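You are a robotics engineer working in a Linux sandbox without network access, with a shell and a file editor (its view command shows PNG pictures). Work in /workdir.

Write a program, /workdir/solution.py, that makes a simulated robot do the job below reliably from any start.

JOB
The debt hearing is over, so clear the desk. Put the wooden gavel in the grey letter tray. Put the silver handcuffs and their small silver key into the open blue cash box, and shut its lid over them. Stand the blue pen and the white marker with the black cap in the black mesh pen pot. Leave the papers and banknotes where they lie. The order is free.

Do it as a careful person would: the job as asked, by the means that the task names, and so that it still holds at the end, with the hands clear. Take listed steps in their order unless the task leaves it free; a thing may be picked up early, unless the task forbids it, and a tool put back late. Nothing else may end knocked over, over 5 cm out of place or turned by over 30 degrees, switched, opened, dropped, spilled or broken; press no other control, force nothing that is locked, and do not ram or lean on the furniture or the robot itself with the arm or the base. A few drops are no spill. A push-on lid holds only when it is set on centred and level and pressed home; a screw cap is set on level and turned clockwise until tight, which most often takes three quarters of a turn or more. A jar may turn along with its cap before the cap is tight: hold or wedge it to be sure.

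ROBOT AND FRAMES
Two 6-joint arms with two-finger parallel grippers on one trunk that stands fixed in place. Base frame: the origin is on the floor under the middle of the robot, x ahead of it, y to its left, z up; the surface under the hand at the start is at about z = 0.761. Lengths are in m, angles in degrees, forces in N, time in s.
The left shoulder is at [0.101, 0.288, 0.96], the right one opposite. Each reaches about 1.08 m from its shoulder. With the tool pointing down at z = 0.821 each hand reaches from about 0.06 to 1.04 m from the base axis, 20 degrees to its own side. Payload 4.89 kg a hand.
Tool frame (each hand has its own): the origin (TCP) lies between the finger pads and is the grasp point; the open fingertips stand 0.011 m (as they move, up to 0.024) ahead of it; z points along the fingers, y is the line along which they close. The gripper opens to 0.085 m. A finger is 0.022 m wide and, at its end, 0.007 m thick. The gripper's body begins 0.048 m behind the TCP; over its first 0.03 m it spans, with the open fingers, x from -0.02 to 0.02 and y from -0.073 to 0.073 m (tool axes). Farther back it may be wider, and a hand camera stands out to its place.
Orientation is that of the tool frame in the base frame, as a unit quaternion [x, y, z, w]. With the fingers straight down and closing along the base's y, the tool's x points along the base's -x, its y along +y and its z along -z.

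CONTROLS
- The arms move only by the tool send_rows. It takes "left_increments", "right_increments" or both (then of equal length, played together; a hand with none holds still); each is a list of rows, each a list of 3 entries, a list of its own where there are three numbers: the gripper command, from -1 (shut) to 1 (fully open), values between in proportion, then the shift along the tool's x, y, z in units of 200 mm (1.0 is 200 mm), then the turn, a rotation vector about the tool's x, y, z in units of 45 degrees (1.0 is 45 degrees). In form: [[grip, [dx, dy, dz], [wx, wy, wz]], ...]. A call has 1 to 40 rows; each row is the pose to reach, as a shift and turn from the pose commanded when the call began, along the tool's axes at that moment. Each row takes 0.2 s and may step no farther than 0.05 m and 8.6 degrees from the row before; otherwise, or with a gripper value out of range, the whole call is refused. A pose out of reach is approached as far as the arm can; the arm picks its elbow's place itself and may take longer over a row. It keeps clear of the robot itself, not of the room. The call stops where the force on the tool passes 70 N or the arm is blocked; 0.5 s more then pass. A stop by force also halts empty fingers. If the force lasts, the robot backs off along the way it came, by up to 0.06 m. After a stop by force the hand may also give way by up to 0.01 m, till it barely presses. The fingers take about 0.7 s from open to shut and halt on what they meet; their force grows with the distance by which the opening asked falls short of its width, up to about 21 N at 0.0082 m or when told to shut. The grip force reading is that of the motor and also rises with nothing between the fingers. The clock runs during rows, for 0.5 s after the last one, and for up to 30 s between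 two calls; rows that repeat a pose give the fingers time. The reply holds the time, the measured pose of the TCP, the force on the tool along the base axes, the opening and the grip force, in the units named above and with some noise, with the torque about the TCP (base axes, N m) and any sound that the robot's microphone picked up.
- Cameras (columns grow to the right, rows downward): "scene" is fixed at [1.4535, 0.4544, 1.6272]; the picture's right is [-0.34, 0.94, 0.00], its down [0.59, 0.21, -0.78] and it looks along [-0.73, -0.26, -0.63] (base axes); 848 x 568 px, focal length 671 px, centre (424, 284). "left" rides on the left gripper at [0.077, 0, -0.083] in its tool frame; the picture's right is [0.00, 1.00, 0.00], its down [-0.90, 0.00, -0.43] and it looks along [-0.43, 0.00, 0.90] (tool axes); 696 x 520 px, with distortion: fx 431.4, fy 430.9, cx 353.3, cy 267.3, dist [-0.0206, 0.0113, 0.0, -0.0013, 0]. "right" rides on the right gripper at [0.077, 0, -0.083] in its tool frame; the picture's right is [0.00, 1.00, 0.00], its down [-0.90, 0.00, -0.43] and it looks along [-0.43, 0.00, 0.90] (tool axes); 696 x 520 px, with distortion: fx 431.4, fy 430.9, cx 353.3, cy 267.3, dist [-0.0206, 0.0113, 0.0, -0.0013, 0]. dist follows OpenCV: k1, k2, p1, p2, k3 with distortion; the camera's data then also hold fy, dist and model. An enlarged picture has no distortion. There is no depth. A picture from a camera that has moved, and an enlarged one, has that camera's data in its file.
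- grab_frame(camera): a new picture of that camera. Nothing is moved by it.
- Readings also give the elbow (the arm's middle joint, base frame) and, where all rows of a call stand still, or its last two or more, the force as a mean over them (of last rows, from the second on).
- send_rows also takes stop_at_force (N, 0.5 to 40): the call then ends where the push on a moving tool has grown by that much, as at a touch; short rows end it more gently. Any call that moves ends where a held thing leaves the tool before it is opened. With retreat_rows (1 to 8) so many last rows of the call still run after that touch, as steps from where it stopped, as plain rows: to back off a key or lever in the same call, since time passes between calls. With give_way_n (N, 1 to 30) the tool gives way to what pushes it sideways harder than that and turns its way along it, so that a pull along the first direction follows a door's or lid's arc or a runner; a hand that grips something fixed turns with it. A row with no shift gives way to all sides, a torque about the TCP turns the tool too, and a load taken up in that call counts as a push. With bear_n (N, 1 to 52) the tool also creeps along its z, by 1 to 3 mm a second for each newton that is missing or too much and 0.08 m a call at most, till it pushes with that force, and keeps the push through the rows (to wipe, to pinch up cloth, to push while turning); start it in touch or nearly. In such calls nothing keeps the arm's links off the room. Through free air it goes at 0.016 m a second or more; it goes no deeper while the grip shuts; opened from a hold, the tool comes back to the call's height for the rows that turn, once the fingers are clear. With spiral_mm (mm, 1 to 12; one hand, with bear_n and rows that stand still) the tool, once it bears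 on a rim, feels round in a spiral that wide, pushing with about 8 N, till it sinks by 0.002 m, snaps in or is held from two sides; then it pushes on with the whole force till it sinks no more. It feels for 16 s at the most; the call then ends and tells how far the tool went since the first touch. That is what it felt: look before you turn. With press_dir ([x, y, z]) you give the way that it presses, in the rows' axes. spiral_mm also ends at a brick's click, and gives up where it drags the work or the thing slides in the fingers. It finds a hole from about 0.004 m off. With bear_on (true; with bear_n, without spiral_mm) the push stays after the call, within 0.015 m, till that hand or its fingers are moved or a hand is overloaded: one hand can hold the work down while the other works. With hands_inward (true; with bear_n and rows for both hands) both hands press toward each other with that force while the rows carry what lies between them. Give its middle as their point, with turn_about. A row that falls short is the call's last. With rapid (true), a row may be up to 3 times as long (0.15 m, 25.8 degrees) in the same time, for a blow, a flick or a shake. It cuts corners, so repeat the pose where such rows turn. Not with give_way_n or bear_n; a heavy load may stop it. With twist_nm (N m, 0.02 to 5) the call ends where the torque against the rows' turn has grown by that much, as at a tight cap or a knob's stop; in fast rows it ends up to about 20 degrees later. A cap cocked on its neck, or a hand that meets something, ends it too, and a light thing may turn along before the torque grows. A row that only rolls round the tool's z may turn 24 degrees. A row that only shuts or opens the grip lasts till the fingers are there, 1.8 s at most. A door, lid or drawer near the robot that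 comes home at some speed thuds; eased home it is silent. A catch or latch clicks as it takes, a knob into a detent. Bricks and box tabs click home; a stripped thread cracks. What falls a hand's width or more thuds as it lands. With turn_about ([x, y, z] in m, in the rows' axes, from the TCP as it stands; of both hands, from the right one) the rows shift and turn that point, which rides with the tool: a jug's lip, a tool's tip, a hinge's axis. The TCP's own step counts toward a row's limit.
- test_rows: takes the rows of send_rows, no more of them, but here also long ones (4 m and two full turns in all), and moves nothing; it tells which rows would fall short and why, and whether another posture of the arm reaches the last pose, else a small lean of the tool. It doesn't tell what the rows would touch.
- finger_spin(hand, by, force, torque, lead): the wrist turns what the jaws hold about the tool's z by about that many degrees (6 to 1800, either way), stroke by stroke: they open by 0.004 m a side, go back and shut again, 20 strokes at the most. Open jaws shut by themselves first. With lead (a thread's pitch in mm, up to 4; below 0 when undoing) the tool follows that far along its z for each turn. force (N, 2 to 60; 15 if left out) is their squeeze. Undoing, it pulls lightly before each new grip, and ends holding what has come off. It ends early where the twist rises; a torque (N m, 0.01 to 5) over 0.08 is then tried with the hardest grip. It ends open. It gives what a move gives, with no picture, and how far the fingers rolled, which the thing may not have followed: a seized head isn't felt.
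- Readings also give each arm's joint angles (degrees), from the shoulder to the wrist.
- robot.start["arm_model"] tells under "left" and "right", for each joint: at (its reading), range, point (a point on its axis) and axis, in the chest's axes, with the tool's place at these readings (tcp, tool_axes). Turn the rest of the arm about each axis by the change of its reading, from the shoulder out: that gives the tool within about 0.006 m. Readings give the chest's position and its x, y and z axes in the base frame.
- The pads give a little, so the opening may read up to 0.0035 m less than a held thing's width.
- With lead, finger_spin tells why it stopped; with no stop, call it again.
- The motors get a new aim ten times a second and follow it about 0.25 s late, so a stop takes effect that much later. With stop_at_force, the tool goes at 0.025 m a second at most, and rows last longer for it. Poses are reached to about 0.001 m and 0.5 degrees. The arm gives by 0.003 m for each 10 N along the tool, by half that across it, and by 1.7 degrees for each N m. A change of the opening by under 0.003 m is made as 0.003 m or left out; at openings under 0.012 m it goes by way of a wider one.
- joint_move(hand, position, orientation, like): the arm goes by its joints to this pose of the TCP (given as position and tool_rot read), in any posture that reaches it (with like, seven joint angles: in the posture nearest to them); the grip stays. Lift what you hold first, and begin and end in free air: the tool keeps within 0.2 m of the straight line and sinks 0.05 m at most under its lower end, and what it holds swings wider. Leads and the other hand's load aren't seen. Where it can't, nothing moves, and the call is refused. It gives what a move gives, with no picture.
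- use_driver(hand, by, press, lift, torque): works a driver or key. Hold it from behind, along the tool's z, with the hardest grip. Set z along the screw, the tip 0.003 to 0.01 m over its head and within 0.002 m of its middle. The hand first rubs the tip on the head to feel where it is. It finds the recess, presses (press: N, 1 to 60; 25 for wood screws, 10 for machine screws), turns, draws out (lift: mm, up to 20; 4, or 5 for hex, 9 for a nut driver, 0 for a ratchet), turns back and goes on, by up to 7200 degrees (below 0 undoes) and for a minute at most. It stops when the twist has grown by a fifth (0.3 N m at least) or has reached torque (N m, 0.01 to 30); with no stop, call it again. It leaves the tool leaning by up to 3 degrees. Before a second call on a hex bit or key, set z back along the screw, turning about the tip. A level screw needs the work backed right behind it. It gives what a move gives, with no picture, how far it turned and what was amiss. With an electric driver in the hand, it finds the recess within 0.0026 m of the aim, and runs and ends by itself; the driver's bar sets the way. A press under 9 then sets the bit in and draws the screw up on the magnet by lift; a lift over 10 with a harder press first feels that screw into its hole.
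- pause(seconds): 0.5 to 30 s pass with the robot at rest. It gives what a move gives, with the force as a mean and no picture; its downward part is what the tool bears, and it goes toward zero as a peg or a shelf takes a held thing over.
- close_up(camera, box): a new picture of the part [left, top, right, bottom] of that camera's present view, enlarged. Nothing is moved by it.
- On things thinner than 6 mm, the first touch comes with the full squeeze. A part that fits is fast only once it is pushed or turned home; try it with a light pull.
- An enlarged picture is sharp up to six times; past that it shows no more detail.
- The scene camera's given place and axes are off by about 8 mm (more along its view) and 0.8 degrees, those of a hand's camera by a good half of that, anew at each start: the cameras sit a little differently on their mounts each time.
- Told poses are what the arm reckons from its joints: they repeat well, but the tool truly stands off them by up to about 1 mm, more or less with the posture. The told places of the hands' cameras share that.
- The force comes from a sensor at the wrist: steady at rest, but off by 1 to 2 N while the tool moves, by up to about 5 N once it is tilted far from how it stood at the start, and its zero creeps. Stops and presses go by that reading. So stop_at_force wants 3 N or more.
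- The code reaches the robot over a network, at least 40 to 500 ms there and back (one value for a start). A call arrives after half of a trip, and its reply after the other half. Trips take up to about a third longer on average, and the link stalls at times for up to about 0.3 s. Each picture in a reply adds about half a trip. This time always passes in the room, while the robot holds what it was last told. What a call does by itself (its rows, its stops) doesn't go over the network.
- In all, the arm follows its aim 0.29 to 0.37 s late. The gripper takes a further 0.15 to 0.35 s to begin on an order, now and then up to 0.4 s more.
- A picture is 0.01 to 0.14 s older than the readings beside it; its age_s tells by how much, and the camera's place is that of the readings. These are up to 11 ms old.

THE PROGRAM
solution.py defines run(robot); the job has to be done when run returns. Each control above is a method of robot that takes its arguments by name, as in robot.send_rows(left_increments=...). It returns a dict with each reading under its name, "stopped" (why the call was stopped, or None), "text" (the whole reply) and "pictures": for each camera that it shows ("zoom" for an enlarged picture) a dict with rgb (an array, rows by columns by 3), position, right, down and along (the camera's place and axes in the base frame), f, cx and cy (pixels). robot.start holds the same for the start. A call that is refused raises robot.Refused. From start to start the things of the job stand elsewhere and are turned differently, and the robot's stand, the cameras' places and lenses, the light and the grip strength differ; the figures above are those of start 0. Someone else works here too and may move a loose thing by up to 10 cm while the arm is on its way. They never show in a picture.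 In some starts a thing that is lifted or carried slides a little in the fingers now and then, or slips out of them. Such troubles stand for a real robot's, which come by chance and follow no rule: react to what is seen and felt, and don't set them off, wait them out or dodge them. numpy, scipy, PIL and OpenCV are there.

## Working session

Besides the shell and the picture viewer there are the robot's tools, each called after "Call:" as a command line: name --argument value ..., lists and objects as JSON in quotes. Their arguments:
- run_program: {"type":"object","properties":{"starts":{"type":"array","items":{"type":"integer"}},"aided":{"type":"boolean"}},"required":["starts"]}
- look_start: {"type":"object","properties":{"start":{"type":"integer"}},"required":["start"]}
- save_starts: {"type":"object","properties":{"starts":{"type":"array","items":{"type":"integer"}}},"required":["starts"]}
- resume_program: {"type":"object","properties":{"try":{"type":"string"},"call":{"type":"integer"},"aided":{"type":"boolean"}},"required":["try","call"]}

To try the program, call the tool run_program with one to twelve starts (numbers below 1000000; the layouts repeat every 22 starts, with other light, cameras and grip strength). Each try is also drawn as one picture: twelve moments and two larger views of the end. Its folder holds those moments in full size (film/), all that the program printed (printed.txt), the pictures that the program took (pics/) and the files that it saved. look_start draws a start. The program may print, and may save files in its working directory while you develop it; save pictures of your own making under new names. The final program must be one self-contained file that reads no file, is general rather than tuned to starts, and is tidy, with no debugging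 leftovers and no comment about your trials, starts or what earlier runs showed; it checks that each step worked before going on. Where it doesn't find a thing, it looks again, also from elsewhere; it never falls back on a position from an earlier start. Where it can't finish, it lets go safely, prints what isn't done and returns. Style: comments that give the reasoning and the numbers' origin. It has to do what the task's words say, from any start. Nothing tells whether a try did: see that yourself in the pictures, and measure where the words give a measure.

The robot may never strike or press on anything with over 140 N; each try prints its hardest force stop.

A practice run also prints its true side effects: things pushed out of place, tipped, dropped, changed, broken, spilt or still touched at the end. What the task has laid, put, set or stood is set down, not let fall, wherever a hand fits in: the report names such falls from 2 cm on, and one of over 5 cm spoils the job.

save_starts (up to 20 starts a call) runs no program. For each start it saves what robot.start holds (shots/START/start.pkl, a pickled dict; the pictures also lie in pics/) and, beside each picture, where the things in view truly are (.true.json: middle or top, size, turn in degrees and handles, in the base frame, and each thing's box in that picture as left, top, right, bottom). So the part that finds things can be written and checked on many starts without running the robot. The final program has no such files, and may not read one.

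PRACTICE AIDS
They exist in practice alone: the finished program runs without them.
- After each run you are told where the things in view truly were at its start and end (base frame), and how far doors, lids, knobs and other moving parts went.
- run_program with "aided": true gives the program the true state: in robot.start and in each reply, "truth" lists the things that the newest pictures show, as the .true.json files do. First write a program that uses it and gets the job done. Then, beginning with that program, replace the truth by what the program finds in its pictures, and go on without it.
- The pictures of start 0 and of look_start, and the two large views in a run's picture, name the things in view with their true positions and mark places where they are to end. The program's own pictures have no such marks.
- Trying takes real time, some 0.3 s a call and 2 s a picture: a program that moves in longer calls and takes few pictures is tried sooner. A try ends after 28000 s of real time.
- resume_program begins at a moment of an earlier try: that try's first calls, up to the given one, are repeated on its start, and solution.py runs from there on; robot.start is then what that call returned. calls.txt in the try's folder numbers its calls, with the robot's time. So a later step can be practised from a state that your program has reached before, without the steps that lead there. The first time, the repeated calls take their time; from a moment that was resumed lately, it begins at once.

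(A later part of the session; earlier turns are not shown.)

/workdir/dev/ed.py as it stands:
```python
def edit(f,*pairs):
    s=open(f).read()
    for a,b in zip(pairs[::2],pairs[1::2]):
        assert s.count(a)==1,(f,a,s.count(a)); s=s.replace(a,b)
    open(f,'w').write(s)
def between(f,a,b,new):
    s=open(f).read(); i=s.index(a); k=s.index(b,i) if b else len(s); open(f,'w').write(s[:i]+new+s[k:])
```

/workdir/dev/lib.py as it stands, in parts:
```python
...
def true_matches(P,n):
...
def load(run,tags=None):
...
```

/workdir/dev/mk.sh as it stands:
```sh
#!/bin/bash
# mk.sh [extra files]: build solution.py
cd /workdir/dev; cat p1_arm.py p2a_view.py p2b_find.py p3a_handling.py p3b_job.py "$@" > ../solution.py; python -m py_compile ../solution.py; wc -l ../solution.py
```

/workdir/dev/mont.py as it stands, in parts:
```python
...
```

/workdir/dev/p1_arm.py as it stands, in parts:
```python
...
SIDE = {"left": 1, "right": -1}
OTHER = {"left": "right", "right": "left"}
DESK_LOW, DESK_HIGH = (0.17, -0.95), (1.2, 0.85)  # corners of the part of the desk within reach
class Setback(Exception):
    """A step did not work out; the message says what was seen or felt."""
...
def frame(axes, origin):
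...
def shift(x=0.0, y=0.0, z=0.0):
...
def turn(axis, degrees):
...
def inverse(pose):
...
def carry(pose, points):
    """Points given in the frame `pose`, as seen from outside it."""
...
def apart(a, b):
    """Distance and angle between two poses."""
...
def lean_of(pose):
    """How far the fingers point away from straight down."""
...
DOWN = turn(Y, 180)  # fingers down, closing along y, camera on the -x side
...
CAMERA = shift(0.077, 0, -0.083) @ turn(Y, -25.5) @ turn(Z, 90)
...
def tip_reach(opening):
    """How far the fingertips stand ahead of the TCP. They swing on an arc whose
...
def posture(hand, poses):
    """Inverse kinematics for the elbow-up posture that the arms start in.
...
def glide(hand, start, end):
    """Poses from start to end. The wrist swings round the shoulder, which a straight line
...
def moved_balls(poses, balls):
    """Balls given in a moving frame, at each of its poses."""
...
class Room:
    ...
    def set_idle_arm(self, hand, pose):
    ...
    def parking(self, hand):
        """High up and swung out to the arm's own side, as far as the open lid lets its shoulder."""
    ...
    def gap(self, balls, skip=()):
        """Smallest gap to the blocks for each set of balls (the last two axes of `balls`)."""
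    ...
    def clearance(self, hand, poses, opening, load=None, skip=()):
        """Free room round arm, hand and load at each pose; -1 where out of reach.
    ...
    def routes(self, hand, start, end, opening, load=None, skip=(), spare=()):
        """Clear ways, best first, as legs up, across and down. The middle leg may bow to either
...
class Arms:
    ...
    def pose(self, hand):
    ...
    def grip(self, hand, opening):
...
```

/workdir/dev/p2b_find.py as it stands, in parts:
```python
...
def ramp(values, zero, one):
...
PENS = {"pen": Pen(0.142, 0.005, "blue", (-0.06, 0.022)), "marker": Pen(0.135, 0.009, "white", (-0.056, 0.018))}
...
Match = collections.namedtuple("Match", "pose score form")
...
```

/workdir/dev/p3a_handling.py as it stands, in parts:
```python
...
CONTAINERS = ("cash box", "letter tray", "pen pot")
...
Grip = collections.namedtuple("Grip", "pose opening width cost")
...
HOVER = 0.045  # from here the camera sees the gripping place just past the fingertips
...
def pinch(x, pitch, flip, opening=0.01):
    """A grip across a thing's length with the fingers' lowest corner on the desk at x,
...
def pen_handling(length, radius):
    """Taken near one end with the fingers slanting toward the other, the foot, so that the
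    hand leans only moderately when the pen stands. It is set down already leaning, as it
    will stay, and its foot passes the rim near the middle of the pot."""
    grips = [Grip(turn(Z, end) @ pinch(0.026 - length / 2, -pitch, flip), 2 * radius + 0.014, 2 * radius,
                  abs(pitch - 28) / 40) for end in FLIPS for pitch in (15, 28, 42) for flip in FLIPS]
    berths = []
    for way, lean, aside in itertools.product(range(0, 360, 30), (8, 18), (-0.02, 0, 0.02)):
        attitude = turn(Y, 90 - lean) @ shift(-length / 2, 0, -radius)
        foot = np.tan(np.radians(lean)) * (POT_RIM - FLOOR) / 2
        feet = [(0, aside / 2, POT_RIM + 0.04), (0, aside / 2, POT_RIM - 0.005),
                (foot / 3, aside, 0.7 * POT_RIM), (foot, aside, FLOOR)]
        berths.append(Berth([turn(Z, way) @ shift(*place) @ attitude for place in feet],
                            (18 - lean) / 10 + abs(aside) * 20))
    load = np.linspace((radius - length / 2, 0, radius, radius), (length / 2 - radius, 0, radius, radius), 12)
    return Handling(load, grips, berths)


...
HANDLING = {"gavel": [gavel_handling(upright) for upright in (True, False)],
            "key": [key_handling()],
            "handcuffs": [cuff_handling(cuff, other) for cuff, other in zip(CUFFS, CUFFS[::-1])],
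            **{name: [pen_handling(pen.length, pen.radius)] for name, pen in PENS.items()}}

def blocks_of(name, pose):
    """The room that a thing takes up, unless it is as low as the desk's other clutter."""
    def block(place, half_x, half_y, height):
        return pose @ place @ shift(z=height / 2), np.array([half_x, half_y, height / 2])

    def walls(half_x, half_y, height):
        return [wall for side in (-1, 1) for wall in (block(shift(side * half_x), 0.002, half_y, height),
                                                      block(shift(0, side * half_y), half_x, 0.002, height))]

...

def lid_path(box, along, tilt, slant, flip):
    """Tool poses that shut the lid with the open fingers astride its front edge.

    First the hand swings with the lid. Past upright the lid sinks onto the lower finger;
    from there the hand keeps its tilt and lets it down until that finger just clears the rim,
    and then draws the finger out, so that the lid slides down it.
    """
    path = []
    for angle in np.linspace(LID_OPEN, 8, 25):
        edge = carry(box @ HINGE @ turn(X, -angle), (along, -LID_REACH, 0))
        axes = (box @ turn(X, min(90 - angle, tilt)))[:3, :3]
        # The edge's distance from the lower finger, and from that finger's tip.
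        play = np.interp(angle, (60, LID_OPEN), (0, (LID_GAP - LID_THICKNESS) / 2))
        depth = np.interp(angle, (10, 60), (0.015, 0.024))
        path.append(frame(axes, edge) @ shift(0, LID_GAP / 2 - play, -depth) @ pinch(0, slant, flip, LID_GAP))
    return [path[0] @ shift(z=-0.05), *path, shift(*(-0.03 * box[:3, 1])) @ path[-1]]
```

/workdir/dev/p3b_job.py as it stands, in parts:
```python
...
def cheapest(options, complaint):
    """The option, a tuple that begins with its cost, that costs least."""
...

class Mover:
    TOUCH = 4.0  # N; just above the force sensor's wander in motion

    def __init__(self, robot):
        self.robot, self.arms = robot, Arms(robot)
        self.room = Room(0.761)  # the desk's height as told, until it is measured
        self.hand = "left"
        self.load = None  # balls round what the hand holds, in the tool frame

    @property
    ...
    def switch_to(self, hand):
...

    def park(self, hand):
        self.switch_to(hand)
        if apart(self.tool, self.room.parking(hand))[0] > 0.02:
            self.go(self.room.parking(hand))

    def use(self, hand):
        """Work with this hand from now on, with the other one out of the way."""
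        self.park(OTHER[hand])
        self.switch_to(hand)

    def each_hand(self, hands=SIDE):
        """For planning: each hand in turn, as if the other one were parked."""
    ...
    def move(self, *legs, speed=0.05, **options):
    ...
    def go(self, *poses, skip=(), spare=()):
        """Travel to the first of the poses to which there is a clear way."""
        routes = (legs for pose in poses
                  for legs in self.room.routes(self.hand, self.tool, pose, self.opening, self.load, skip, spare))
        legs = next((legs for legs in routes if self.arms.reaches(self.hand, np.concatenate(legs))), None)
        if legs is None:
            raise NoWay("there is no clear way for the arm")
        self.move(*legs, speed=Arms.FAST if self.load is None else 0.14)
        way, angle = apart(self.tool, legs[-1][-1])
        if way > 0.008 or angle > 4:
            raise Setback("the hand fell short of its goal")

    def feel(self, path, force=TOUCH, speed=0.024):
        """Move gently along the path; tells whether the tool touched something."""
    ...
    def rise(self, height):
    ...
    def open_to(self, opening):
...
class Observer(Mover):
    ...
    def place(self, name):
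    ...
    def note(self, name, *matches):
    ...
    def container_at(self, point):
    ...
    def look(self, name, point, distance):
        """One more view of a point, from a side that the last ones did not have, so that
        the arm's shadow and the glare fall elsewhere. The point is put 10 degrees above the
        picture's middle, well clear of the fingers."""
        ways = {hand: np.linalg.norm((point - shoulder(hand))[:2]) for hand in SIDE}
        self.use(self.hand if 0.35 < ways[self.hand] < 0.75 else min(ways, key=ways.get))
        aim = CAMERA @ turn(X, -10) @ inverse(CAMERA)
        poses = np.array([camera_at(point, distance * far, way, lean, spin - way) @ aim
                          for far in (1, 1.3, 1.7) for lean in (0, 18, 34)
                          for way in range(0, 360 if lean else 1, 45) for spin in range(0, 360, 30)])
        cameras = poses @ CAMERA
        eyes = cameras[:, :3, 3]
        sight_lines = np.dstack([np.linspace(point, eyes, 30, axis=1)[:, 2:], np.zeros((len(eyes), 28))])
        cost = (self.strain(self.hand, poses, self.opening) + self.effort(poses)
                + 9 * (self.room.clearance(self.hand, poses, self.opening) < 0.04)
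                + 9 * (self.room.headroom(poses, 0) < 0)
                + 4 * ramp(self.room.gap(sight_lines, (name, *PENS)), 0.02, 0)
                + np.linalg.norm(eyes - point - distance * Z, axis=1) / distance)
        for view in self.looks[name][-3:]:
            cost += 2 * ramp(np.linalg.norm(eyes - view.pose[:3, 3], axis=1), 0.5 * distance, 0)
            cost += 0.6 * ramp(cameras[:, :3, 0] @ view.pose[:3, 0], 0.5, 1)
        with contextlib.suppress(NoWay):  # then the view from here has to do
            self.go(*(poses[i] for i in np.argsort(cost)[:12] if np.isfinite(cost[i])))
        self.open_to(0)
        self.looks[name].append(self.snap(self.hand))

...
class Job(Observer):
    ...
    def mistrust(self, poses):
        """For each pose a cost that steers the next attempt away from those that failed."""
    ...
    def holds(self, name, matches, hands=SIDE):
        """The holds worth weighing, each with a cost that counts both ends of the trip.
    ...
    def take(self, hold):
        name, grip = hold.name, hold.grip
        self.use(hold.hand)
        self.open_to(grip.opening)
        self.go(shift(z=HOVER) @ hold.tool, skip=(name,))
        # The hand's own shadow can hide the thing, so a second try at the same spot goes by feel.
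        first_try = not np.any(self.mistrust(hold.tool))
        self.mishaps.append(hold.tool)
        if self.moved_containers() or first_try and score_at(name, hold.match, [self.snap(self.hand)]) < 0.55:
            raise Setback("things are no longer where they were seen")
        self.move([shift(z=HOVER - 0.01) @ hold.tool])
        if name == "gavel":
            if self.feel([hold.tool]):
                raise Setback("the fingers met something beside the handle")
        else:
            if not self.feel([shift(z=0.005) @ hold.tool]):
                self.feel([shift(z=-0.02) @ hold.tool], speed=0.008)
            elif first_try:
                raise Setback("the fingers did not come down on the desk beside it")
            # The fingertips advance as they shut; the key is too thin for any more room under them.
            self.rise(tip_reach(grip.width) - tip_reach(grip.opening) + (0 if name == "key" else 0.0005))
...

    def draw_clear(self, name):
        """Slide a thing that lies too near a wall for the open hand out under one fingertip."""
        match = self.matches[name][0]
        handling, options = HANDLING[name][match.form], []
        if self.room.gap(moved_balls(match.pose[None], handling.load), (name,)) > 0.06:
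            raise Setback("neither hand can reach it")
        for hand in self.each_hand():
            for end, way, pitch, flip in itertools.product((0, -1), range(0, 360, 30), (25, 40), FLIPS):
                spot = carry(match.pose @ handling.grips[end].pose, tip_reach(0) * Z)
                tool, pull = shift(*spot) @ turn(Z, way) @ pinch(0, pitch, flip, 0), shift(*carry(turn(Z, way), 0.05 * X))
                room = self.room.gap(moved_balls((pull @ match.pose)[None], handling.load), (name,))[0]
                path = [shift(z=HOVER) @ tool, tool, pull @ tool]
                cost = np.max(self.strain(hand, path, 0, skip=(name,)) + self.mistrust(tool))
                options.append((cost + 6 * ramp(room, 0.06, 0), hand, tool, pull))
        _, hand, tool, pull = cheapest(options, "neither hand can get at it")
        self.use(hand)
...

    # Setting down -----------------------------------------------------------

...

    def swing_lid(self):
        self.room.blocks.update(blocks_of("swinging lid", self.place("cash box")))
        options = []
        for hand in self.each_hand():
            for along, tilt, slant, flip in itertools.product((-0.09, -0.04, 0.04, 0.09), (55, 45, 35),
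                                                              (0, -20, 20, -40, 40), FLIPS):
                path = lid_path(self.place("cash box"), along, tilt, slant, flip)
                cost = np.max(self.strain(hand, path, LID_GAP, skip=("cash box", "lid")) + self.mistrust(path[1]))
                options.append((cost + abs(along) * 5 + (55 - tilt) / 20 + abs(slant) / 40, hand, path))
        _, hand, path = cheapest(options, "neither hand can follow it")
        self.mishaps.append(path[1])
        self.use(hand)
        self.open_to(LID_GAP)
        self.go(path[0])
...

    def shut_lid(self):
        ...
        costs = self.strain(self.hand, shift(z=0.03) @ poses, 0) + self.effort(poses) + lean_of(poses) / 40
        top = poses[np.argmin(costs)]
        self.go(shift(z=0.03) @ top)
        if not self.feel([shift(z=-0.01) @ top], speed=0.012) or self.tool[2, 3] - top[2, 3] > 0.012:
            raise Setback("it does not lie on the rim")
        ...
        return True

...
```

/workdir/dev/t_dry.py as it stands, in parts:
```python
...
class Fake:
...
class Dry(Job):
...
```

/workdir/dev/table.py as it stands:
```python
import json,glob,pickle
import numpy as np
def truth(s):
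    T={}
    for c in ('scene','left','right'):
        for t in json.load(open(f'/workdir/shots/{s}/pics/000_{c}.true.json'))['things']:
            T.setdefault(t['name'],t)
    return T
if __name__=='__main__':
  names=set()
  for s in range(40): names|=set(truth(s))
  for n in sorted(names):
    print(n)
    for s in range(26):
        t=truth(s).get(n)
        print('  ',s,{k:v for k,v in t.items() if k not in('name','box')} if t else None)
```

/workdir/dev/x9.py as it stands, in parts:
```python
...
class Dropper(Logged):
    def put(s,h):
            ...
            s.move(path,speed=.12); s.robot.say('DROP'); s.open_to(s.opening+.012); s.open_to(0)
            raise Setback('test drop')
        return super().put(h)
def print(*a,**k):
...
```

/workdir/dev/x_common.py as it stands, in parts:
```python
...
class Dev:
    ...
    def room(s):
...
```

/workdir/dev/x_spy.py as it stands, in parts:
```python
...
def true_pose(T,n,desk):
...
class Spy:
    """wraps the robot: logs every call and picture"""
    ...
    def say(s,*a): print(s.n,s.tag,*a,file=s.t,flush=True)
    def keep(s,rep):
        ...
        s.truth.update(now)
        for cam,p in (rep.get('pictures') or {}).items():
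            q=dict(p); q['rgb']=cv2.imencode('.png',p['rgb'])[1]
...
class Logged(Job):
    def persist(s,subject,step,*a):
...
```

```bash
cd /workdir/dev; ls ../runs/021_start2000/pics | grep json | tr '\n' ' ' | cut -c1-900; cat ../runs/021_start2000/pics/194_left.json | tr -d '\n ' ; cat > t_stuck.py <<'E'
from lib import *
import json
from t_dry import Dry,Fake
def tool(n):
    p=json.load(open(f'/workdir/runs/021_start2000/pics/{n}_left.json'))
    return frame(np.column_stack([p[a] for a in ('right','down','along')]),p['position'])@inverse(CAMERA)
j=Dry(Fake(pickle.load(open('/workdir/shots/20/start.pkl','rb')))); j.room.desk=.755
for n,(x,y,a) in {'cash box':(.344,.337,-172),'letter tray':(.467,-.289,0),'pen pot':(.428,.042,0)}.items(): j.note(n,Match(shift(x,y,.755)@turn(Z,a),1,0))
j.room.set_idle_arm('right',j.room.parking('right'))
for n in (184,187,190,194,195,199):
    T=tool(n); a,g,b=posture('left',T); print(n,T[:3,3].round(3),a.round(),g,j.room.clearance('left',T,0),len(j.room.routes('left',T,j.room.parking('left'),0)))
P=j.room.parking('left'); print(P[:3,3],posture('left',P)[0],j.room.clearance('left',P,0))
path=np.array([T]+glide('left',T,P)); print(j.room.clearance('left',path,0).round(3)); print(posture('left',path)[0].round())
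E
python t_stuck.py
```

```text
000_left.json 000_right.json 000_scene.json 007_left.json 011_left.json 014_left.json 018_left.json 021_left.json 029_right.json 033_right.json 036_right.json 040_right.json 043_right.json 050_left.json 054_left.json 063_scene.json 064_right.json 073_scene.json 083_right.json 086_right.json 090_right.json 094_scene.json 095_right.json 114_right.json 117_right.json 127_scene.json 128_left.json 139_scene.json 148_left.json 151_left.json 154_left.json 158_left.json 163_scene.json 164_left.json 174_scene.json 184_left.json 187_left.json 190_left.json 194_left.json 195_left.json 199_left.json 200_left.json 204_left.json 205_left.json 209_left.json 210_left.json 214_left.json 215_left.json 219_left.json 220_left.json 224_left.json 225_left.json 227_left.json 231_left.json 232_left.json 236_left.json 237_left.json 241_left.json 242_left.json 243_left.json 245_left.json 246_left.json 247_left.js
{"position":[0.3449,0.5846,1.1201],"right":[-0.4968,-0.7191,0.4857],"down":[-0.8549,0.5021,-0.131],"along":[-0.1497,-0.4803,-0.8643],"f":431.4,"cx":353.3,"cy":267.3,"fy":430.9,"dist":[-0.0206,0.0113,0.0,-0.0013,0],"model":"radial","age_s":0.043}184 [0.349 0.375 0.939] [[ 26. -23. 136. 103.  -8. -32.]] [ True] [0.06550978] 1
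187 [0.345 0.391 1.095] [[ 35. -34. 119.  99. -13. -54.]] [ True] [0.05995391] 1
190 [0.3   0.55  1.022] [[ 81. -20. 124. 130. -20. -67.]] [ True] [0.06272218] 1
194 [0.3   0.55  1.022] [[ 81. -20. 124. 130. -20. -67.]] [ True] [0.06272255] 1
195 [0.3   0.55  1.022] [[ 81. -20. 124. 130. -20. -67.]] [ True] [0.06272252] 1
199 [0.3   0.55  1.022] [[ 81. -20. 124. 130. -20. -67.]] [ True] [0.06272252] 1
[0.17402496 0.79295885 1.19571429] [[ 9.30957322e+01 -1.63261538e+01  9.60616479e+01  9.00000000e+01
  -2.41086935e-15  2.00957322e+01]] [0.06432924]
[0.063 0.063 0.063 0.063 0.063 0.063 0.063 0.063 0.063 0.063 0.063 0.063
 0.063 0.063 0.063 0.064 0.064 0.064 0.064]
[[ 81. -20. 124. 130. -20. -67.]
 [ 81. -20. 123. 128. -19. -62.]
 [ 82. -20. 121. 125. -17. -57.]
 [ 83. -21. 119. 123. -16. -52.]
 [ 83. -21. 117. 121. -15. -47.]
 [ 84. -21. 116. 119. -14. -43.]
 [ 85. -21. 114. 117. -13. -38.]
 [ 85. -21. 112. 114. -12. -33.]
 [ 86. -20. 111. 112. -11. -28.]
 [ 87. -20. 109. 110. -10. -23.]
 [ 87. -20. 107. 108.  -9. -19.]
 [ 88. -19. 106. 105.  -8. -14.]
 [ 89. -19. 104. 103.  -7.  -9.]
 [ 90. -19. 103. 101.  -5.  -4.]
 [ 90. -18. 101.  99.  -4.   1.]
 [ 91. -18. 100.  97.  -3.   6.]
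 [ 92. -17.  99.  94.  -2.  10.]
 [ 92. -17.  97.  92.  -1.  15.]
 [ 93. -16.  96.  90.  -0.  20.]]
```

```bash
cd /workdir/dev; cat >> t_stuck.py <<'E'
j.room.blocks.update(blocks_of('swinging lid',j.place('cash box')))
path=np.array([T]+glide('left',T,tool(187))); print('with sweep',j.room.clearance('left',path,0).round(3),len(j.room.routes('left',T,tool(187),0)))
E
python t_stuck.py | tail -2; cat table.py; python - <<'E'
import sys; sys.path.insert(0,'/workdir/dev')
from table import truth
import numpy as np
for s in range(0,18,2):
    a,b=truth(s),truth(s+22)
    print(s,*[(k[:5],np.round(np.subtract(b[k]['centre'],a[k]['centre'])*1000).astype(int).tolist(),round(b[k]['yaw']-a[k]['yaw'])) for k in ('cash box','gavel','pen pot','pen') if k in a and k in b])
E
```

```text
with sweep [-0.036 -0.04  -0.044 -0.046 -0.046 -0.043 -0.038 -0.032 -0.024 -0.015
 -0.007] 0
import json,glob,pickle
import numpy as np
def truth(s):
    T={}
    for c in ('scene','left','right'):
        for t in json.load(open(f'/workdir/shots/{s}/pics/000_{c}.true.json'))['things']:
            T.setdefault(t['name'],t)
    return T
if __name__=='__main__':
  names=set()
  for s in range(40): names|=set(truth(s))
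  for n in sorted(names):
    print(n)
    for s in range(26):
        t=truth(s).get(n)
        print('  ',s,{k:v for k,v in t.items() if k not in('name','box')} if t else None)
0 ('cash ', [0, 0, 9], 0) ('gavel', [0, 0, 9], 0) ('pen p', [0, 0, 8], 0) ('pen', [0, 0, 8], 0)
2 ('cash ', [0, 0, -9], 0) ('gavel', [0, 0, -9], 0) ('pen p', [0, 0, -9], 0) ('pen', [0, 0, -9], 0)
4 ('cash ', [0, 0, 0], 0) ('gavel', [0, 0, 0], 0) ('pen p', [0, 0, 0], 0) ('pen', [0, 0, 0], 0)
6 ('cash ', [0, 0, -11], 0) ('gavel', [0, 0, -11], 0) ('pen p', [0, 0, -11], 0) ('pen', [0, -1, -11], 0)
8 ('cash ', [0, 0, 9], 0) ('gavel', [0, 0, 10], 0) ('pen p', [0, 0, 10], 0) ('pen', [0, 0, 10], 0)
10 ('cash ', [0, 0, 0], 0) ('gavel', [0, 0, 1], 0) ('pen p', [0, 0, 0], 0) ('pen', [0, 0, 1], 0)
12 ('cash ', [0, 0, 8], 0) ('gavel', [0, 0, 9], 0) ('pen p', [0, 0, 9], 0) ('pen', [0, 0, 9], 0)
14 ('cash ', [0, 0, 2], 0) ('gavel', [0, 0, 1], 0) ('pen p', [0, 0, 2], 0) ('pen', [0, 0, 2], 0)
16 ('cash ', [0, 0, -1], 0) ('gavel', [0, 0, -2], 0) ('pen p', [0, 0, -2], 0) ('pen', [1, 0, -2], 0)
```

```bash
cd /workdir/dev; cat > /tmp/e1.py <<'E'
import sys; sys.path.insert(0,'/workdir/dev')
from ed import *
f='p3b_job.py'
edit(f,'''    def park(self, hand):
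        self.switch_to(hand)
        if apart(self.tool, self.room.parking(hand))[0] > 0.02:
            self.go(self.room.parking(hand))

    def use(self, hand):
        """Work with this hand from now on, with the other one out of the way."""
        self.park(OTHER[hand])
''','''    def park(self, hand, parking=None):
        parking = self.room.parking(hand) if parking is None else parking
        self.switch_to(hand)
        if apart(self.tool, parking)[0] > 0.02:
            self.go(parking)

    def use(self, hand, parking=None):
        """Work with this hand from now on, with the other one out of the way."""
        self.park(OTHER[hand], parking)
''',
'''        """Travel to the first of the poses to which there is a clear way."""
''','''        """Travel to the first of the poses to which there is a clear way, and give that pose."""
''',
'''            raise Setback("the hand fell short of its goal")
''','''            raise Setback("the hand fell short of its goal")
        return legs[-1][-1]
''',
'''        self.use(hold.hand)
        self.open_to(grip.opening)
        self.go(shift(z=HOVER) @ hold.tool, skip=(name,))
        # The hand's own shadow can hide the thing, so a second try at the same spot goes by feel.
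        first_try = not np.any(self.mistrust(hold.tool))
        self.mishaps.append(hold.tool)
''','''        first_try = not np.any(self.mistrust(hold.tool))
        self.mishaps.append(hold.tool)  # until it has worked
        self.use(hold.hand)
        self.open_to(grip.opening)
        self.go(shift(z=HOVER) @ hold.tool, skip=(name,))
        # The hand's own shadow can hide the thing, so a second try at the same spot goes by feel.
''',
'''    def swing_lid(self):
        self.room.blocks.update(blocks_of("swinging lid", self.place("cash box")))
''','''    def swing_lid(self):
        """Both arms, shoulders included, have to be out of the lid's way while it swings.
        Until then they only have to keep clear of it as it stands."""
        box = self.place("cash box")
        self.room.blocks.update(blocks_of("swinging lid", box))
''',
'''lid_path(self.place("cash box"), along''','''lid_path(box, along''',
'''        _, hand, path = cheapest(options, "neither hand can follow it")
        self.mishaps.append(path[1])
        self.use(hand)
''','''        parking = {hand: self.room.parking(hand) for hand in SIDE}
        self.room.blocks.update(blocks_of("cash box", box))
        _, hand, path = cheapest(options, "neither hand can follow it")
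        self.mishaps.append(path[1])
        self.use(hand, parking[OTHER[hand]])
''',
'''        top = poses[np.argmin(costs)]
        self.go(shift(z=0.03) @ top)
''','''        top = shift(z=-0.03) @ self.go(*best_few(shift(z=0.03) @ poses, costs))
''',
'''            self.go(*(poses[i] for i in np.argsort(cost)[:12] if np.isfinite(cost[i])))
''','''            self.go(*best_few(poses, cost))
''',
'''class Mover:
''','''def best_few(poses, costs):
    return [poses[i] for i in np.argsort(costs)[:12] if np.isfinite(costs[i])]


class Mover:
''')
between(f,'    def draw_clear(self, name):','    # Setting down ---','''    def pulls(self, name):
        """Short slides along the desk that end where the thing can be taken, each with a cost.
        A pen only goes lengthwise; sideways it would roll out from under the fingers."""
        match = self.matches[name][0]
        balls = HANDLING[name][match.form].load * (1, 1, 0, 1) + (0, 0, 0.01, 0)
        for way in FLIPS if name in PENS else range(0, 360, 30):
            for length in (0.03, 0.06, 0.1, 0.15):
                pulls = np.array([shift(*(match.pose @ turn(Z, way))[:3, 0] * part) for part in np.linspace(0, length, 8)])
                gaps = self.room.gap(moved_balls(pulls @ match.pose, balls), (name,))
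                end = match._replace(pose=pulls[-1] @ match.pose)
                if gaps.min() < min(gaps[0], 0.004) - 0.004 or end.pose[0, 3] < DESK_LOW[0] + 0.04:
                    break
                cost = min((cost for cost, _ in self.holds(name, [end])), default=np.inf)
                if np.isfinite(cost):
                    yield cost / 2 + 10 * length, pulls

    def draw_clear(self, name):
        """Slide a thing that lies too near a wall for the open hand out under the shut fingertips.
        They come down by feel, so they may use up the few mm by which their balls are oversize."""
        match = self.matches[name][0]
        tools, options = match.pose @ presses(name, match.form), []
        for cost, pulls in list(self.pulls(name)):
            paths = np.concatenate([[shift(z=HOVER)], pulls])[:, None] @ tools
            for hand in self.each_hand():
                gaps = self.room.clearance(hand, paths, 0, skip=(name,)).reshape(len(paths), -1).min(0)
                costs = cost + 6 * ramp(gaps, 0.012, -0.005) + lean_of(tools) / 20 + self.mistrust(tools)
                costs[gaps < -0.005] = np.inf
                options.append((costs.min(), hand, tools[costs.argmin()], pulls[-1]))
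        _, hand, tool, pull = cheapest(options, "neither hand can get at it")
        self.mishaps.append(tool)
        self.use(hand)
        self.open_to(0)
        self.go(shift(z=HOVER) @ tool, skip=(name,))
        if self.feel([shift(z=-0.006) @ tool], speed=0.012) and self.tool[2, 3] < tool[2, 3] + 0.025:
            self.move([pull @ self.tool], speed=0.02, bear_n=self.TOUCH, press_dir=(-self.tool[2, :3]).tolist())
            self.note(name, match._replace(pose=pull @ match.pose))
        self.rise(HOVER)

''')
f='p3a_handling.py'
edit(f,'''    will stay, and its foot passes the rim near the middle of the pot."""
    grips = [Grip(turn(Z, end) @ pinch(0.026 - length / 2, -pitch, flip), 2 * radius + 0.014, 2 * radius,
                  abs(pitch - 28) / 40) for end in FLIPS for pitch in (15, 28, 42) for flip in FLIPS]
''','''    will stay, and its foot passes the rim near the middle of the pot. The other slants
    are for fetching it out of a tight spot."""
    grips = [Grip(turn(Z, end) @ pinch(0.026 - length / 2, -pitch, flip), 2 * radius + 0.014, 2 * radius,
                  abs(pitch - 28) / 40 + 16 * (pitch < 15))
             for end in FLIPS for pitch in (15, 28, 42, 0, -20) for flip in FLIPS]
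''',
'''def blocks_of(name, pose):''','''def presses(name, form):
    """Tool poses, in a thing's frame, that aim the shut fingertips at the desk under either end
    of it. Close to a wall, a part of their width is enough. On a pen they stand crosswise."""
    spins = (-90, 90) if name in PENS else range(0, 360, 30)
    leans = [np.eye(4), *(turn(X, roll) @ shift(0, 0.007 * np.sign(roll)) for roll in (-25, 25)),
             *(turn(Y, pitch) for pitch in (-9, 9) if name in PENS)]
    return np.array([shift(x, y) @ turn(Z, spin) @ lean @ shift(aside) @ DOWN @ shift(z=-tip_reach(0))
                     for x, y, _, _ in HANDLING[name][form].load[[1, -2]]
                     for spin in spins for lean in leans for aside in (0, -0.008, 0.008)])


def blocks_of(name, pose):''')
E
python /tmp/e1.py; ./mk.sh; cat > t_wall.py <<'E'
"""things lying close to walls: can they be taken or drawn clear?"""
from t_dry import *
def one(s):
    rng=np.random.default_rng(seed*100+s); T=truth(s); res=[]
    if s+22<40: T={**truth(s+22),**T}
    for n,c in (('key','cash box'),('key','cash box'),('marker','cash box'),('pen','letter tray'),('marker','pen pot'),('pen','pen pot')):
        j=Dry(Fake(pickle.load(open(f'/workdir/shots/{s}/start.pkl','rb')))); j.out=[]
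        for k in CONTAINERS: j.note(k,*true_matches(true_pose(T,k,.761),k))
        if n!='key': j.room.blocks.update(blocks_of('shut lid',j.place('cash box')))
        j.use('left'); j.use('right')
        while True:
            P=shift(*rng.uniform(-.25,.25,2))@j.place(c)@turn(Z,rng.integers(4)*90+rng.normal()*(8 if n!='key' else 40))
            B=moved_balls(P[None],HANDLING[n][0].load); g=j.room.gap(B,set(CONTAINERS+('lid',))-{c})[0]
            if 0<g<.02 and j.room.gap(B)[0]>0 and P[0,3]>.23 and not j.container_at(P[:3,3]) and not (n=='key' and carry(inverse(j.place(c)),P[:3,3])[1]>.06): break
        j.note(n,Match(P,1.2,0)); t=time.time()
        if list(j.holds(n,j.matches[n])): res.append('ok'); continue
        try: j.draw_clear(n); res.append('D%.0f(%.0fs)'%(apart(j.place(n),P)[0]*100,time.time()-t))
        except Setback as e: res.append('[%s %.2f %.2f g%.0f %s np%d]'%(n,*P[:2,3],g*1000,str(e)[:10],len(list(j.pulls(n)))))
    return '%d %s'%(s,' '.join(res))
seed=int(sys.argv[1])
from multiprocessing import Pool
with Pool(2) as p: print('\n'.join(p.map(one,list(map(int,sys.argv[2:] or range(22))),1)))
E
time python t_wall.py 0
```

```text
1766 ../solution.py
0 ok D6(7s) ok D10(1s) ok D6(1s)
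1 D6(5s) ok ok ok ok ok
2 ok ok ok ok ok ok
3 D6(7s) D10(5s) ok D6(1s) ok ok
4 D6(7s) ok ok D10(1s) ok ok
5 ok ok D10(1s) ok ok ok
6 D6(2s) D6(4s) D6(2s) D3(2s) ok ok
7 ok ok ok D15(1s) ok ok
8 ok D10(7s) D6(1s) ok ok ok
9 D6(8s) ok ok ok ok D3(0s)
10 D3(7s) D6(7s) ok ok ok ok
11 ok ok ok ok ok ok
12 D3(8s) D6(8s) ok ok ok ok
13 D6(6s) D3(9s) ok ok ok ok
14 ok D10(3s) ok D6(1s) ok ok
15 D3(9s) D3(8s) ok ok D3(2s) ok
16 D6(6s) [key 0.41 0.23 g0 neither ha np0] D6(2s) ok ok ok
17 D3(5s) ok ok ok ok ok
18 ok ok [marker 0.26 0.17 g16 there is n np3] ok ok ok
19 D6(5s) ok D6(1s) ok ok ok
20 D6(3s) ok ok ok ok ok
21 D3(7s) D3(7s) ok ok ok ok
real	1m43.290s
user	3m4.316s
sys	0m6.050s
```

```bash
cd /workdir/dev; cat > x10.py <<'E'

# test harness: lets go of key and pens once, close beside a wall
class Dropper(Logged):
    def put(s,h):
        if h.name in s.todo:
            s.todo.remove(h.name); rng=s.rng; n=h.name; c='letter tray' if n=='pen' else 'cash box'
            for i in range(20000):
                P=shift(*rng.uniform(-.25,.25,2))@s.place(c)@turn(Z,rng.integers(4)*90+rng.normal()*(2 if n!='key' else 25))
                B=moved_balls(P[None],HANDLING[n][0].load); g=s.room.gap(B,set(s.room.blocks)-{c})[0]
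                if not(.002<g<.012 and s.room.gap(B)[0]>0 and P[0,3]>.28 and not s.container_at(P[:3,3]) and not (n=='key' and carry(inverse(s.place(c)),P[:3,3])[1]>.06)): continue
                if list(s.holds(n,[Match(P,1.2,0)])): continue
                C=np.array([shift(z=z)@P@h.in_hand for z in np.arange(.004,.075,.005)]); ok=s.room.clearance(s.hand,C,h.grip.opening)>.001
                if not ok.any(): continue
                try: s.go(shift(z=.09)@C[ok.argmax()])
                except NoWay: continue
                s.feel([C[ok.argmax()]]); s.robot.say('DROP',ok.argmax()); s.open_to(s.opening+.012); s.load=None; s.note(n,Match(P,1.2,0))
                raise Setback('test drop')
        return super().put(h)
def print(*a,**k):
    if k or a[0]=='undone': builtins.print(*a,**k)
def run(robot):
    global SPY
    SPY=Spy(robot); j=Dropper(SPY); j.rng=np.random.default_rng(int(robot.start['pictures']['left']['rgb'].sum()))
    j.todo=['key','marker','pen']; j.ATTEMPTS=7
    j.persist("survey", j.get_bearings)
    undone=[j.persist(n,*((j.shut_lid,) if n=='lid' else (j.clear_away,n))) for n in ('key','lid','marker','pen')]
    print('undone',undone,'t',SPY.last['time_s'],'calls',SPY.n)
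E
./mk.sh x_spy.py x10.py
```

```text
1861 ../solution.py
```

Call:
run_program --starts '[2000,1029,1031,1022]' --aided true

```text
start 2000: the program ran to its end; ended at 853 s after 419 calls; force stops 0; side effects: none; picture: runs/022_start2000/film.png
truly, at the start (base frame, m): gavel middle [0.955, 0.026, 0.779], turned -109.0 degrees; tray top [0.467, -0.289, 0.759], turned -90.0 degrees; handcuffs middle [0.839, 0.099, 0.76], turned -86.0 degrees; cash box middle [0.344, 0.337, 0.782], turned -172.0 degrees; handcuff key middle [0.544, 0.077, 0.757], turned -120.0 degrees; cash box lid middle [0.362, 0.208, 0.889], turned to 105.0 degrees (shut 0.0, open 105.0); pen middle [0.798, -0.345, 0.76], turned 6.0 degrees; pen pot middle [0.428, 0.042, 0.804], turned 35.0 degrees; marker pen middle [0.77, -0.219, 0.764], turned 27.0 degrees; letter tray middle [0.467, -0.289, 0.788], turned -90.0 degrees; signed letter middle [0.807, -0.033, 0.756], its own corners [[0.765, 0.089, 0.756], [0.678, -0.031, 0.755], [0.848, -0.154, 0.755], [0.935, -0.034, 0.756]], 100% lying open
truly, at the end (base frame, m): gavel middle [0.955, 0.026, 0.779], turned -109.0 degrees; tray top [0.467, -0.289, 0.759], turned -90.0 degrees; handcuffs middle [0.839, 0.099, 0.76], turned -86.0 degrees; cash box middle [0.353, 0.321, 0.782], turned -179.0 degrees; cash box lid middle [0.353, 0.324, 0.832], turned to -0.0 degrees (shut 0.0, open 105.0); pen middle [0.424, 0.041, 0.818], turned 2.0 degrees; pen pot middle [0.428, 0.042, 0.804], turned 35.0 degrees; marker pen middle [0.365, 0.208, 0.763], turned -3.0 degrees; chain link middle [0.806, 0.024, 0.759], turned to -2.0 degrees (shut 0.0, open 100.0); chain link middle [0.811, 0.002, 0.76], turned to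 1.8 degrees (shut 0.0, open 100.0); chain link middle [0.809, 0.046, 0.759], turned to 2.7 degrees (shut 0.0, open 100.0); signed letter middle [0.807, -0.033, 0.756], its own corners [[0.765, 0.089, 0.756], [0.678, -0.031, 0.755], [0.848, -0.154, 0.755], [0.935, -0.034, 0.756]], 100% lying open; letter tray middle [0.467, -0.289, 0.788], turned -90.0 degrees; right cuff middle [0.854, 0.007, 0.76], turned to -1.0 degrees (shut 0.0, open 180.0); left cuff bow middle [0.856, 0.101, 0.761], turned to 0.0 degrees (shut 0.0, open 110.0); right cuff bow middle [0.874, -0.016, 0.76], turned to 0.0 degrees (shut 0.0, open 110.0)
truly, parts that move: cash box lid turns from 0 (shut) to 105 (open) degrees: 105 at the start, -0 to 105 on the way, -0 at the end; chain swivel turns from 0 (shut) to 180 (open) degrees: -5.5 at the start, -5.5 to -5.5 on the way, -5.5 at the end; chain link turns from 0 (shut) to 100 (open) degrees: 2.7 at the start, 2.7 to 2.7 on the way, 2.7 at the end; left cuff bow turns from 0 (shut) to 110 (open) degrees: 0 at the start, 0 to 0 on the way, 0 at the end; chain link turns from 0 (shut) to 100 (open) degrees: -2 at the start, -2 to -2 on the way, -2 at the end; left release lever slides from 0 (shut) to 3 (open) mm: -0 at the start, -0 to -0 on the way, -0 at the end; chain link turns from 0 (shut) to 100 (open) degrees: 1.8 at the start, 1.8 to 1.8 on the way, 1.8 at the end; right cuff bow turns from 0 (shut) to 110 (open) degrees: 0 at the start, 0 to 0 on the way, 0 at the end
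undone [True, True, False, True] t 852.3 calls 419

start 1029: the program ran to its end; ended at 788 s after 414 calls; force stops 0; side effects: none; picture: runs/022_start1029/film.png
truly, at the start (base frame, m): gavel middle [0.93, -0.062, 0.776], turned -116.0 degrees; tray top [0.428, -0.479, 0.756], turned 12.0 degrees; handcuffs middle [0.824, 0.024, 0.756], turned -93.0 degrees; cash box middle [0.486, 0.437, 0.778], turned -151.0 degrees; handcuff key middle [0.261, 0.118, 0.753], turned -143.0 degrees; cash box lid middle [0.549, 0.324, 0.886], turned to 105.0 degrees (shut 0.0, open 105.0); pen middle [0.833, -0.4, 0.757], turned -4.0 degrees; pen pot middle [0.448, -0.035, 0.801], turned 147.0 degrees; marker pen middle [0.717, -0.29, 0.761], turned -176.0 degrees
truly, at the end (base frame, m): gavel middle [0.93, -0.062, 0.776], turned -116.0 degrees; tray top [0.428, -0.479, 0.756], turned 12.0 degrees; handcuffs middle [0.824, 0.024, 0.756], turned -93.0 degrees; cash box middle [0.486, 0.438, 0.778], turned -151.0 degrees; cash box lid middle [0.485, 0.44, 0.828], turned to -0.0 degrees (shut 0.0, open 105.0); pen middle [0.564, -0.626, 0.756], turned -167.0 degrees; pen pot middle [0.448, -0.035, 0.801], turned 147.0 degrees; marker pen middle [0.3, 0.357, 0.76], turned 27.0 degrees; case folder middle [0.781, -0.617, 0.756], turned -90.0 degrees; letter tray middle [0.428, -0.479, 0.784], turned 12.0 degrees; binder clip middle [0.861, -0.351, 0.76], turned 17.0 degrees; sound block middle [0.985, -0.358, 0.763], turned -93.0 degrees
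truly, parts that move: cash box lid turns from 0 (shut) to 105 (open) degrees: 105 at the start, -0 to 105 on the way, -0 at the end; left release lever slides from 0 (shut) to 3 (open) mm: -0 at the start, -0 to -0 on the way, -0 at the end; chain swivel turns from 0 (shut) to 100 (open) degrees: 2.2 at the start, 2.2 to 2.2 on the way, 2.2 at the end; chain link turns from 0 (shut) to 100 (open) degrees: 1.8 at the start, 1.8 to 1.8 on the way, 1.8 at the end; chain link turns from 0 (shut) to 100 (open) degrees: -2 at the start, -2 to -2 on the way, -2 at the end; right cuff turns from 0 (shut) to 180 (open) degrees: -1 at the start, -1 to -1 on the way, -1 at the end; right cuff bow turns from 0 (shut) to 110 (open) degrees: 0 at the start, 0 to 0 on the way, 0 at the end; chain link turns from 0 (shut) to 100 (open) degrees: 2.7 at the start, 2.7 to 2.7 on the way, 2.7 at the end
undone [True, True, False, False] t 787.8 calls 414

start 1031: the program ran to its end; ended at 638 s after 338 calls; force stops 0; side effects: none; picture: runs/022_start1031/film.png
truly, at the start (base frame, m): gavel middle [0.944, 0.059, 0.78], turned -112.0 degrees; tray top [0.434, -0.283, 0.76], turned -64.0 degrees; handcuffs middle [0.831, 0.138, 0.761], turned -89.0 degrees; cash box middle [0.491, 0.268, 0.783], turned -51.0 degrees; cash box lid middle [0.592, 0.35, 0.89], turned to 105.0 degrees (shut 0.0, open 105.0); pen middle [0.8, -0.3, 0.761], turned 7.0 degrees; pen pot middle [0.332, 0.037, 0.805], turned -8.0 degrees; marker pen middle [0.736, -0.248, 0.765], turned 9.0 degrees; highlighter middle [0.76, 0.384, 0.765], turned -14.0 degrees; calculator middle [0.808, 0.495, 0.766], turned -97.0 degrees; banknote middle [0.829, 0.213, 0.758], its own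 corners [[0.808, 0.295, 0.756], [0.785, 0.141, 0.757], [0.851, 0.132, 0.758], [0.873, 0.286, 0.759]], 100% lying open; banknote middle [0.844, 0.225, 0.759], its own corners [[0.844, 0.309, 0.756], [0.783, 0.166, 0.757], [0.843, 0.14, 0.759], [0.905, 0.283, 0.757]], 100% lying open; banknote middle [0.84, 0.218, 0.758], its own corners [[0.829, 0.301, 0.757], [0.788, 0.151, 0.757], [0.852, 0.134, 0.759], [0.892, 0.284, 0.758]], 100% lying open; usb stick middle [0.91, 0.407, 0.761], turned -49.0 degrees; banknote middle [0.843, 0.21, 0.758], its own corners [[0.816, 0.29, 0.756], [0.805, 0.134, 0.757], [0.871, 0.129, 0.758], [0.882, 0.285, 0.758]], 100% lying open; banknote middle [0.857, 0.214, 0.758], its own corners [[0.83, 0.294, 0.757], [0.818, 0.138, 0.757], [0.884, 0.134, 0.758], [0.895, 0.289, 0.757]], 100% lying open
truly, at the end (base frame, m): gavel middle [0.944, 0.059, 0.78], turned -112.0 degrees; tray top [0.434, -0.283, 0.76], turned -64.0 degrees; handcuffs middle [0.831, 0.138, 0.761], turned -89.0 degrees; cash box middle [0.491, 0.268, 0.783], turned -51.0 degrees; cash box lid middle [0.489, 0.267, 0.833], turned to -0.0 degrees (shut 0.0, open 105.0); pen middle [0.331, 0.032, 0.819], turned 83.0 degrees; pen pot middle [0.332, 0.036, 0.805], turned -8.0 degrees; marker pen middle [0.303, 0.372, 0.765], turned -46.0 degrees; letter tray middle [0.434, -0.283, 0.789], turned -64.0 degrees
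truly, parts that move: cash box lid turns from 0 (shut) to 105 (open) degrees: 105 at the start, -0 to 105 on the way, -0 at the end; chain swivel turns from 0 (shut) to 180 (open) degrees: -5.5 at the start, -5.5 to -5.5 on the way, -5.5 at the end; chain link turns from 0 (shut) to 100 (open) degrees: 2.7 at the start, 2.7 to 2.7 on the way, 2.7 at the end; chain link turns from 0 (shut) to 100 (open) degrees: -2 at the start, -2 to -2 on the way, -2 at the end; chain link turns from 0 (shut) to 100 (open) degrees: 1.8 at the start, 1.8 to 1.8 on the way, 1.8 at the end; left cuff bow turns from 0 (shut) to 110 (open) degrees: 0 at the start, 0 to 0 on the way, 0 at the end; right cuff turns from 0 (shut) to 180 (open) degrees: -1 at the start, -1 to -1 on the way, -1 at the end; chain swivel turns from 0 (shut) to 180 (open) degrees: -5.5 at the start, -5.5 to -5.5 on the way, -5.5 at the end
undone [True, True, False, True] t 637.5 calls 338

start 1022: the program ran to its end; ended at 681 s after 320 calls; force stops 0; side effects: none; picture: runs/022_start1022/film.png
truly, at the start (base frame, m): gavel middle [0.931, -0.057, 0.787], turned -117.0 degrees; tray top [0.426, -0.524, 0.767], turned 105.0 degrees; handcuffs middle [0.826, 0.031, 0.767], turned -94.0 degrees; cash box middle [0.513, 0.44, 0.789], turned -121.0 degrees; handcuff key middle [0.35, -0.096, 0.764], turned -152.0 degrees; cash box lid middle [0.625, 0.374, 0.897], turned to 105.0 degrees (shut 0.0, open 105.0); pen middle [0.723, -0.366, 0.768], turned -32.0 degrees; pen pot middle [0.431, 0.001, 0.812], turned 38.0 degrees; marker pen middle [0.725, -0.274, 0.772], turned -168.0 degrees
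truly, at the end (base frame, m): gavel middle [0.931, -0.057, 0.787], turned -117.0 degrees; tray top [0.426, -0.524, 0.767], turned 105.0 degrees; handcuffs middle [0.826, 0.031, 0.767], turned -94.0 degrees; cash box middle [0.513, 0.44, 0.789], turned -121.0 degrees; cash box lid middle [0.511, 0.441, 0.839], turned to -0.0 degrees (shut 0.0, open 105.0); pen middle [0.423, -0.009, 0.826], turned 115.0 degrees; pen pot middle [0.431, 0.001, 0.812], turned 38.0 degrees; marker pen middle [0.436, 0.012, 0.831], turned -108.0 degrees; signed letter middle [0.776, -0.096, 0.763], its own corners [[0.751, 0.03, 0.763], [0.649, -0.077, 0.763], [0.802, -0.222, 0.763], [0.903, -0.114, 0.763]], 100% lying open; banknote middle [0.829, 0.106, 0.764], its own corners [[0.815, 0.19, 0.763], [0.78, 0.038, 0.764], [0.844, 0.023, 0.765], [0.879, 0.175, 0.765]], 100% lying open; left cuff bow middle [0.843, 0.03, 0.768], turned to 0.0 degrees (shut 0.0, open 110.0); banknote middle [0.841, 0.11, 0.765], its own corners [[0.836, 0.194, 0.764], [0.784, 0.047, 0.764], [0.846, 0.025, 0.765], [0.898, 0.172, 0.764]], 100% lying open; banknote middle [0.843, 0.101, 0.764], its own corners [[0.823, 0.183, 0.763], [0.799, 0.029, 0.763], [0.864, 0.019, 0.765], [0.888, 0.173, 0.765]], 100% lying open; right cuff middle [0.829, -0.062, 0.767], turned to -1.0 degrees (shut 0.0, open 180.0); banknote middle [0.845, 0.116, 0.765], its own corners [[0.852, 0.2, 0.763], [0.78, 0.063, 0.763], [0.838, 0.032, 0.765], [0.91, 0.17, 0.764]], 100% lying open; banknote middle [0.857, 0.104, 0.764], its own corners [[0.836, 0.186, 0.763], [0.813, 0.032, 0.763], [0.878, 0.022, 0.765], [0.902, 0.176, 0.764]], 100% lying open
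truly, parts that move: cash box lid turns from 0 (shut) to 105 (open) degrees: 105 at the start, -0 to 105 on the way, -0 at the end; left release lever slides from 0 (shut) to 3 (open) mm: -0 at the start, -0 to -0 on the way, -0 at the end; chain swivel turns from 0 (shut) to 100 (open) degrees: 2.2 at the start, 2.2 to 2.2 on the way, 2.2 at the end; chain link turns from 0 (shut) to 100 (open) degrees: 1.8 at the start, 1.8 to 1.8 on the way, 1.8 at the end; right cuff turns from 0 (shut) to 180 (open) degrees: -1 at the start, -1 to -1 on the way, -1 at the end; right cuff bow turns from 0 (shut) to 110 (open) degrees: 0 at the start, 0 to 0 on the way, 0 at the end; left cuff bow turns from 0 (shut) to 110 (open) degrees: 0 at the start, 0 to 0 on the way, 0 at the end; chain link turns from 0 (shut) to 100 (open) degrees: 1.8 at the start, 1.8 to 1.8 on the way, 1.8 at the end
undone [True, True, True, True] t 680.9 calls 320
```

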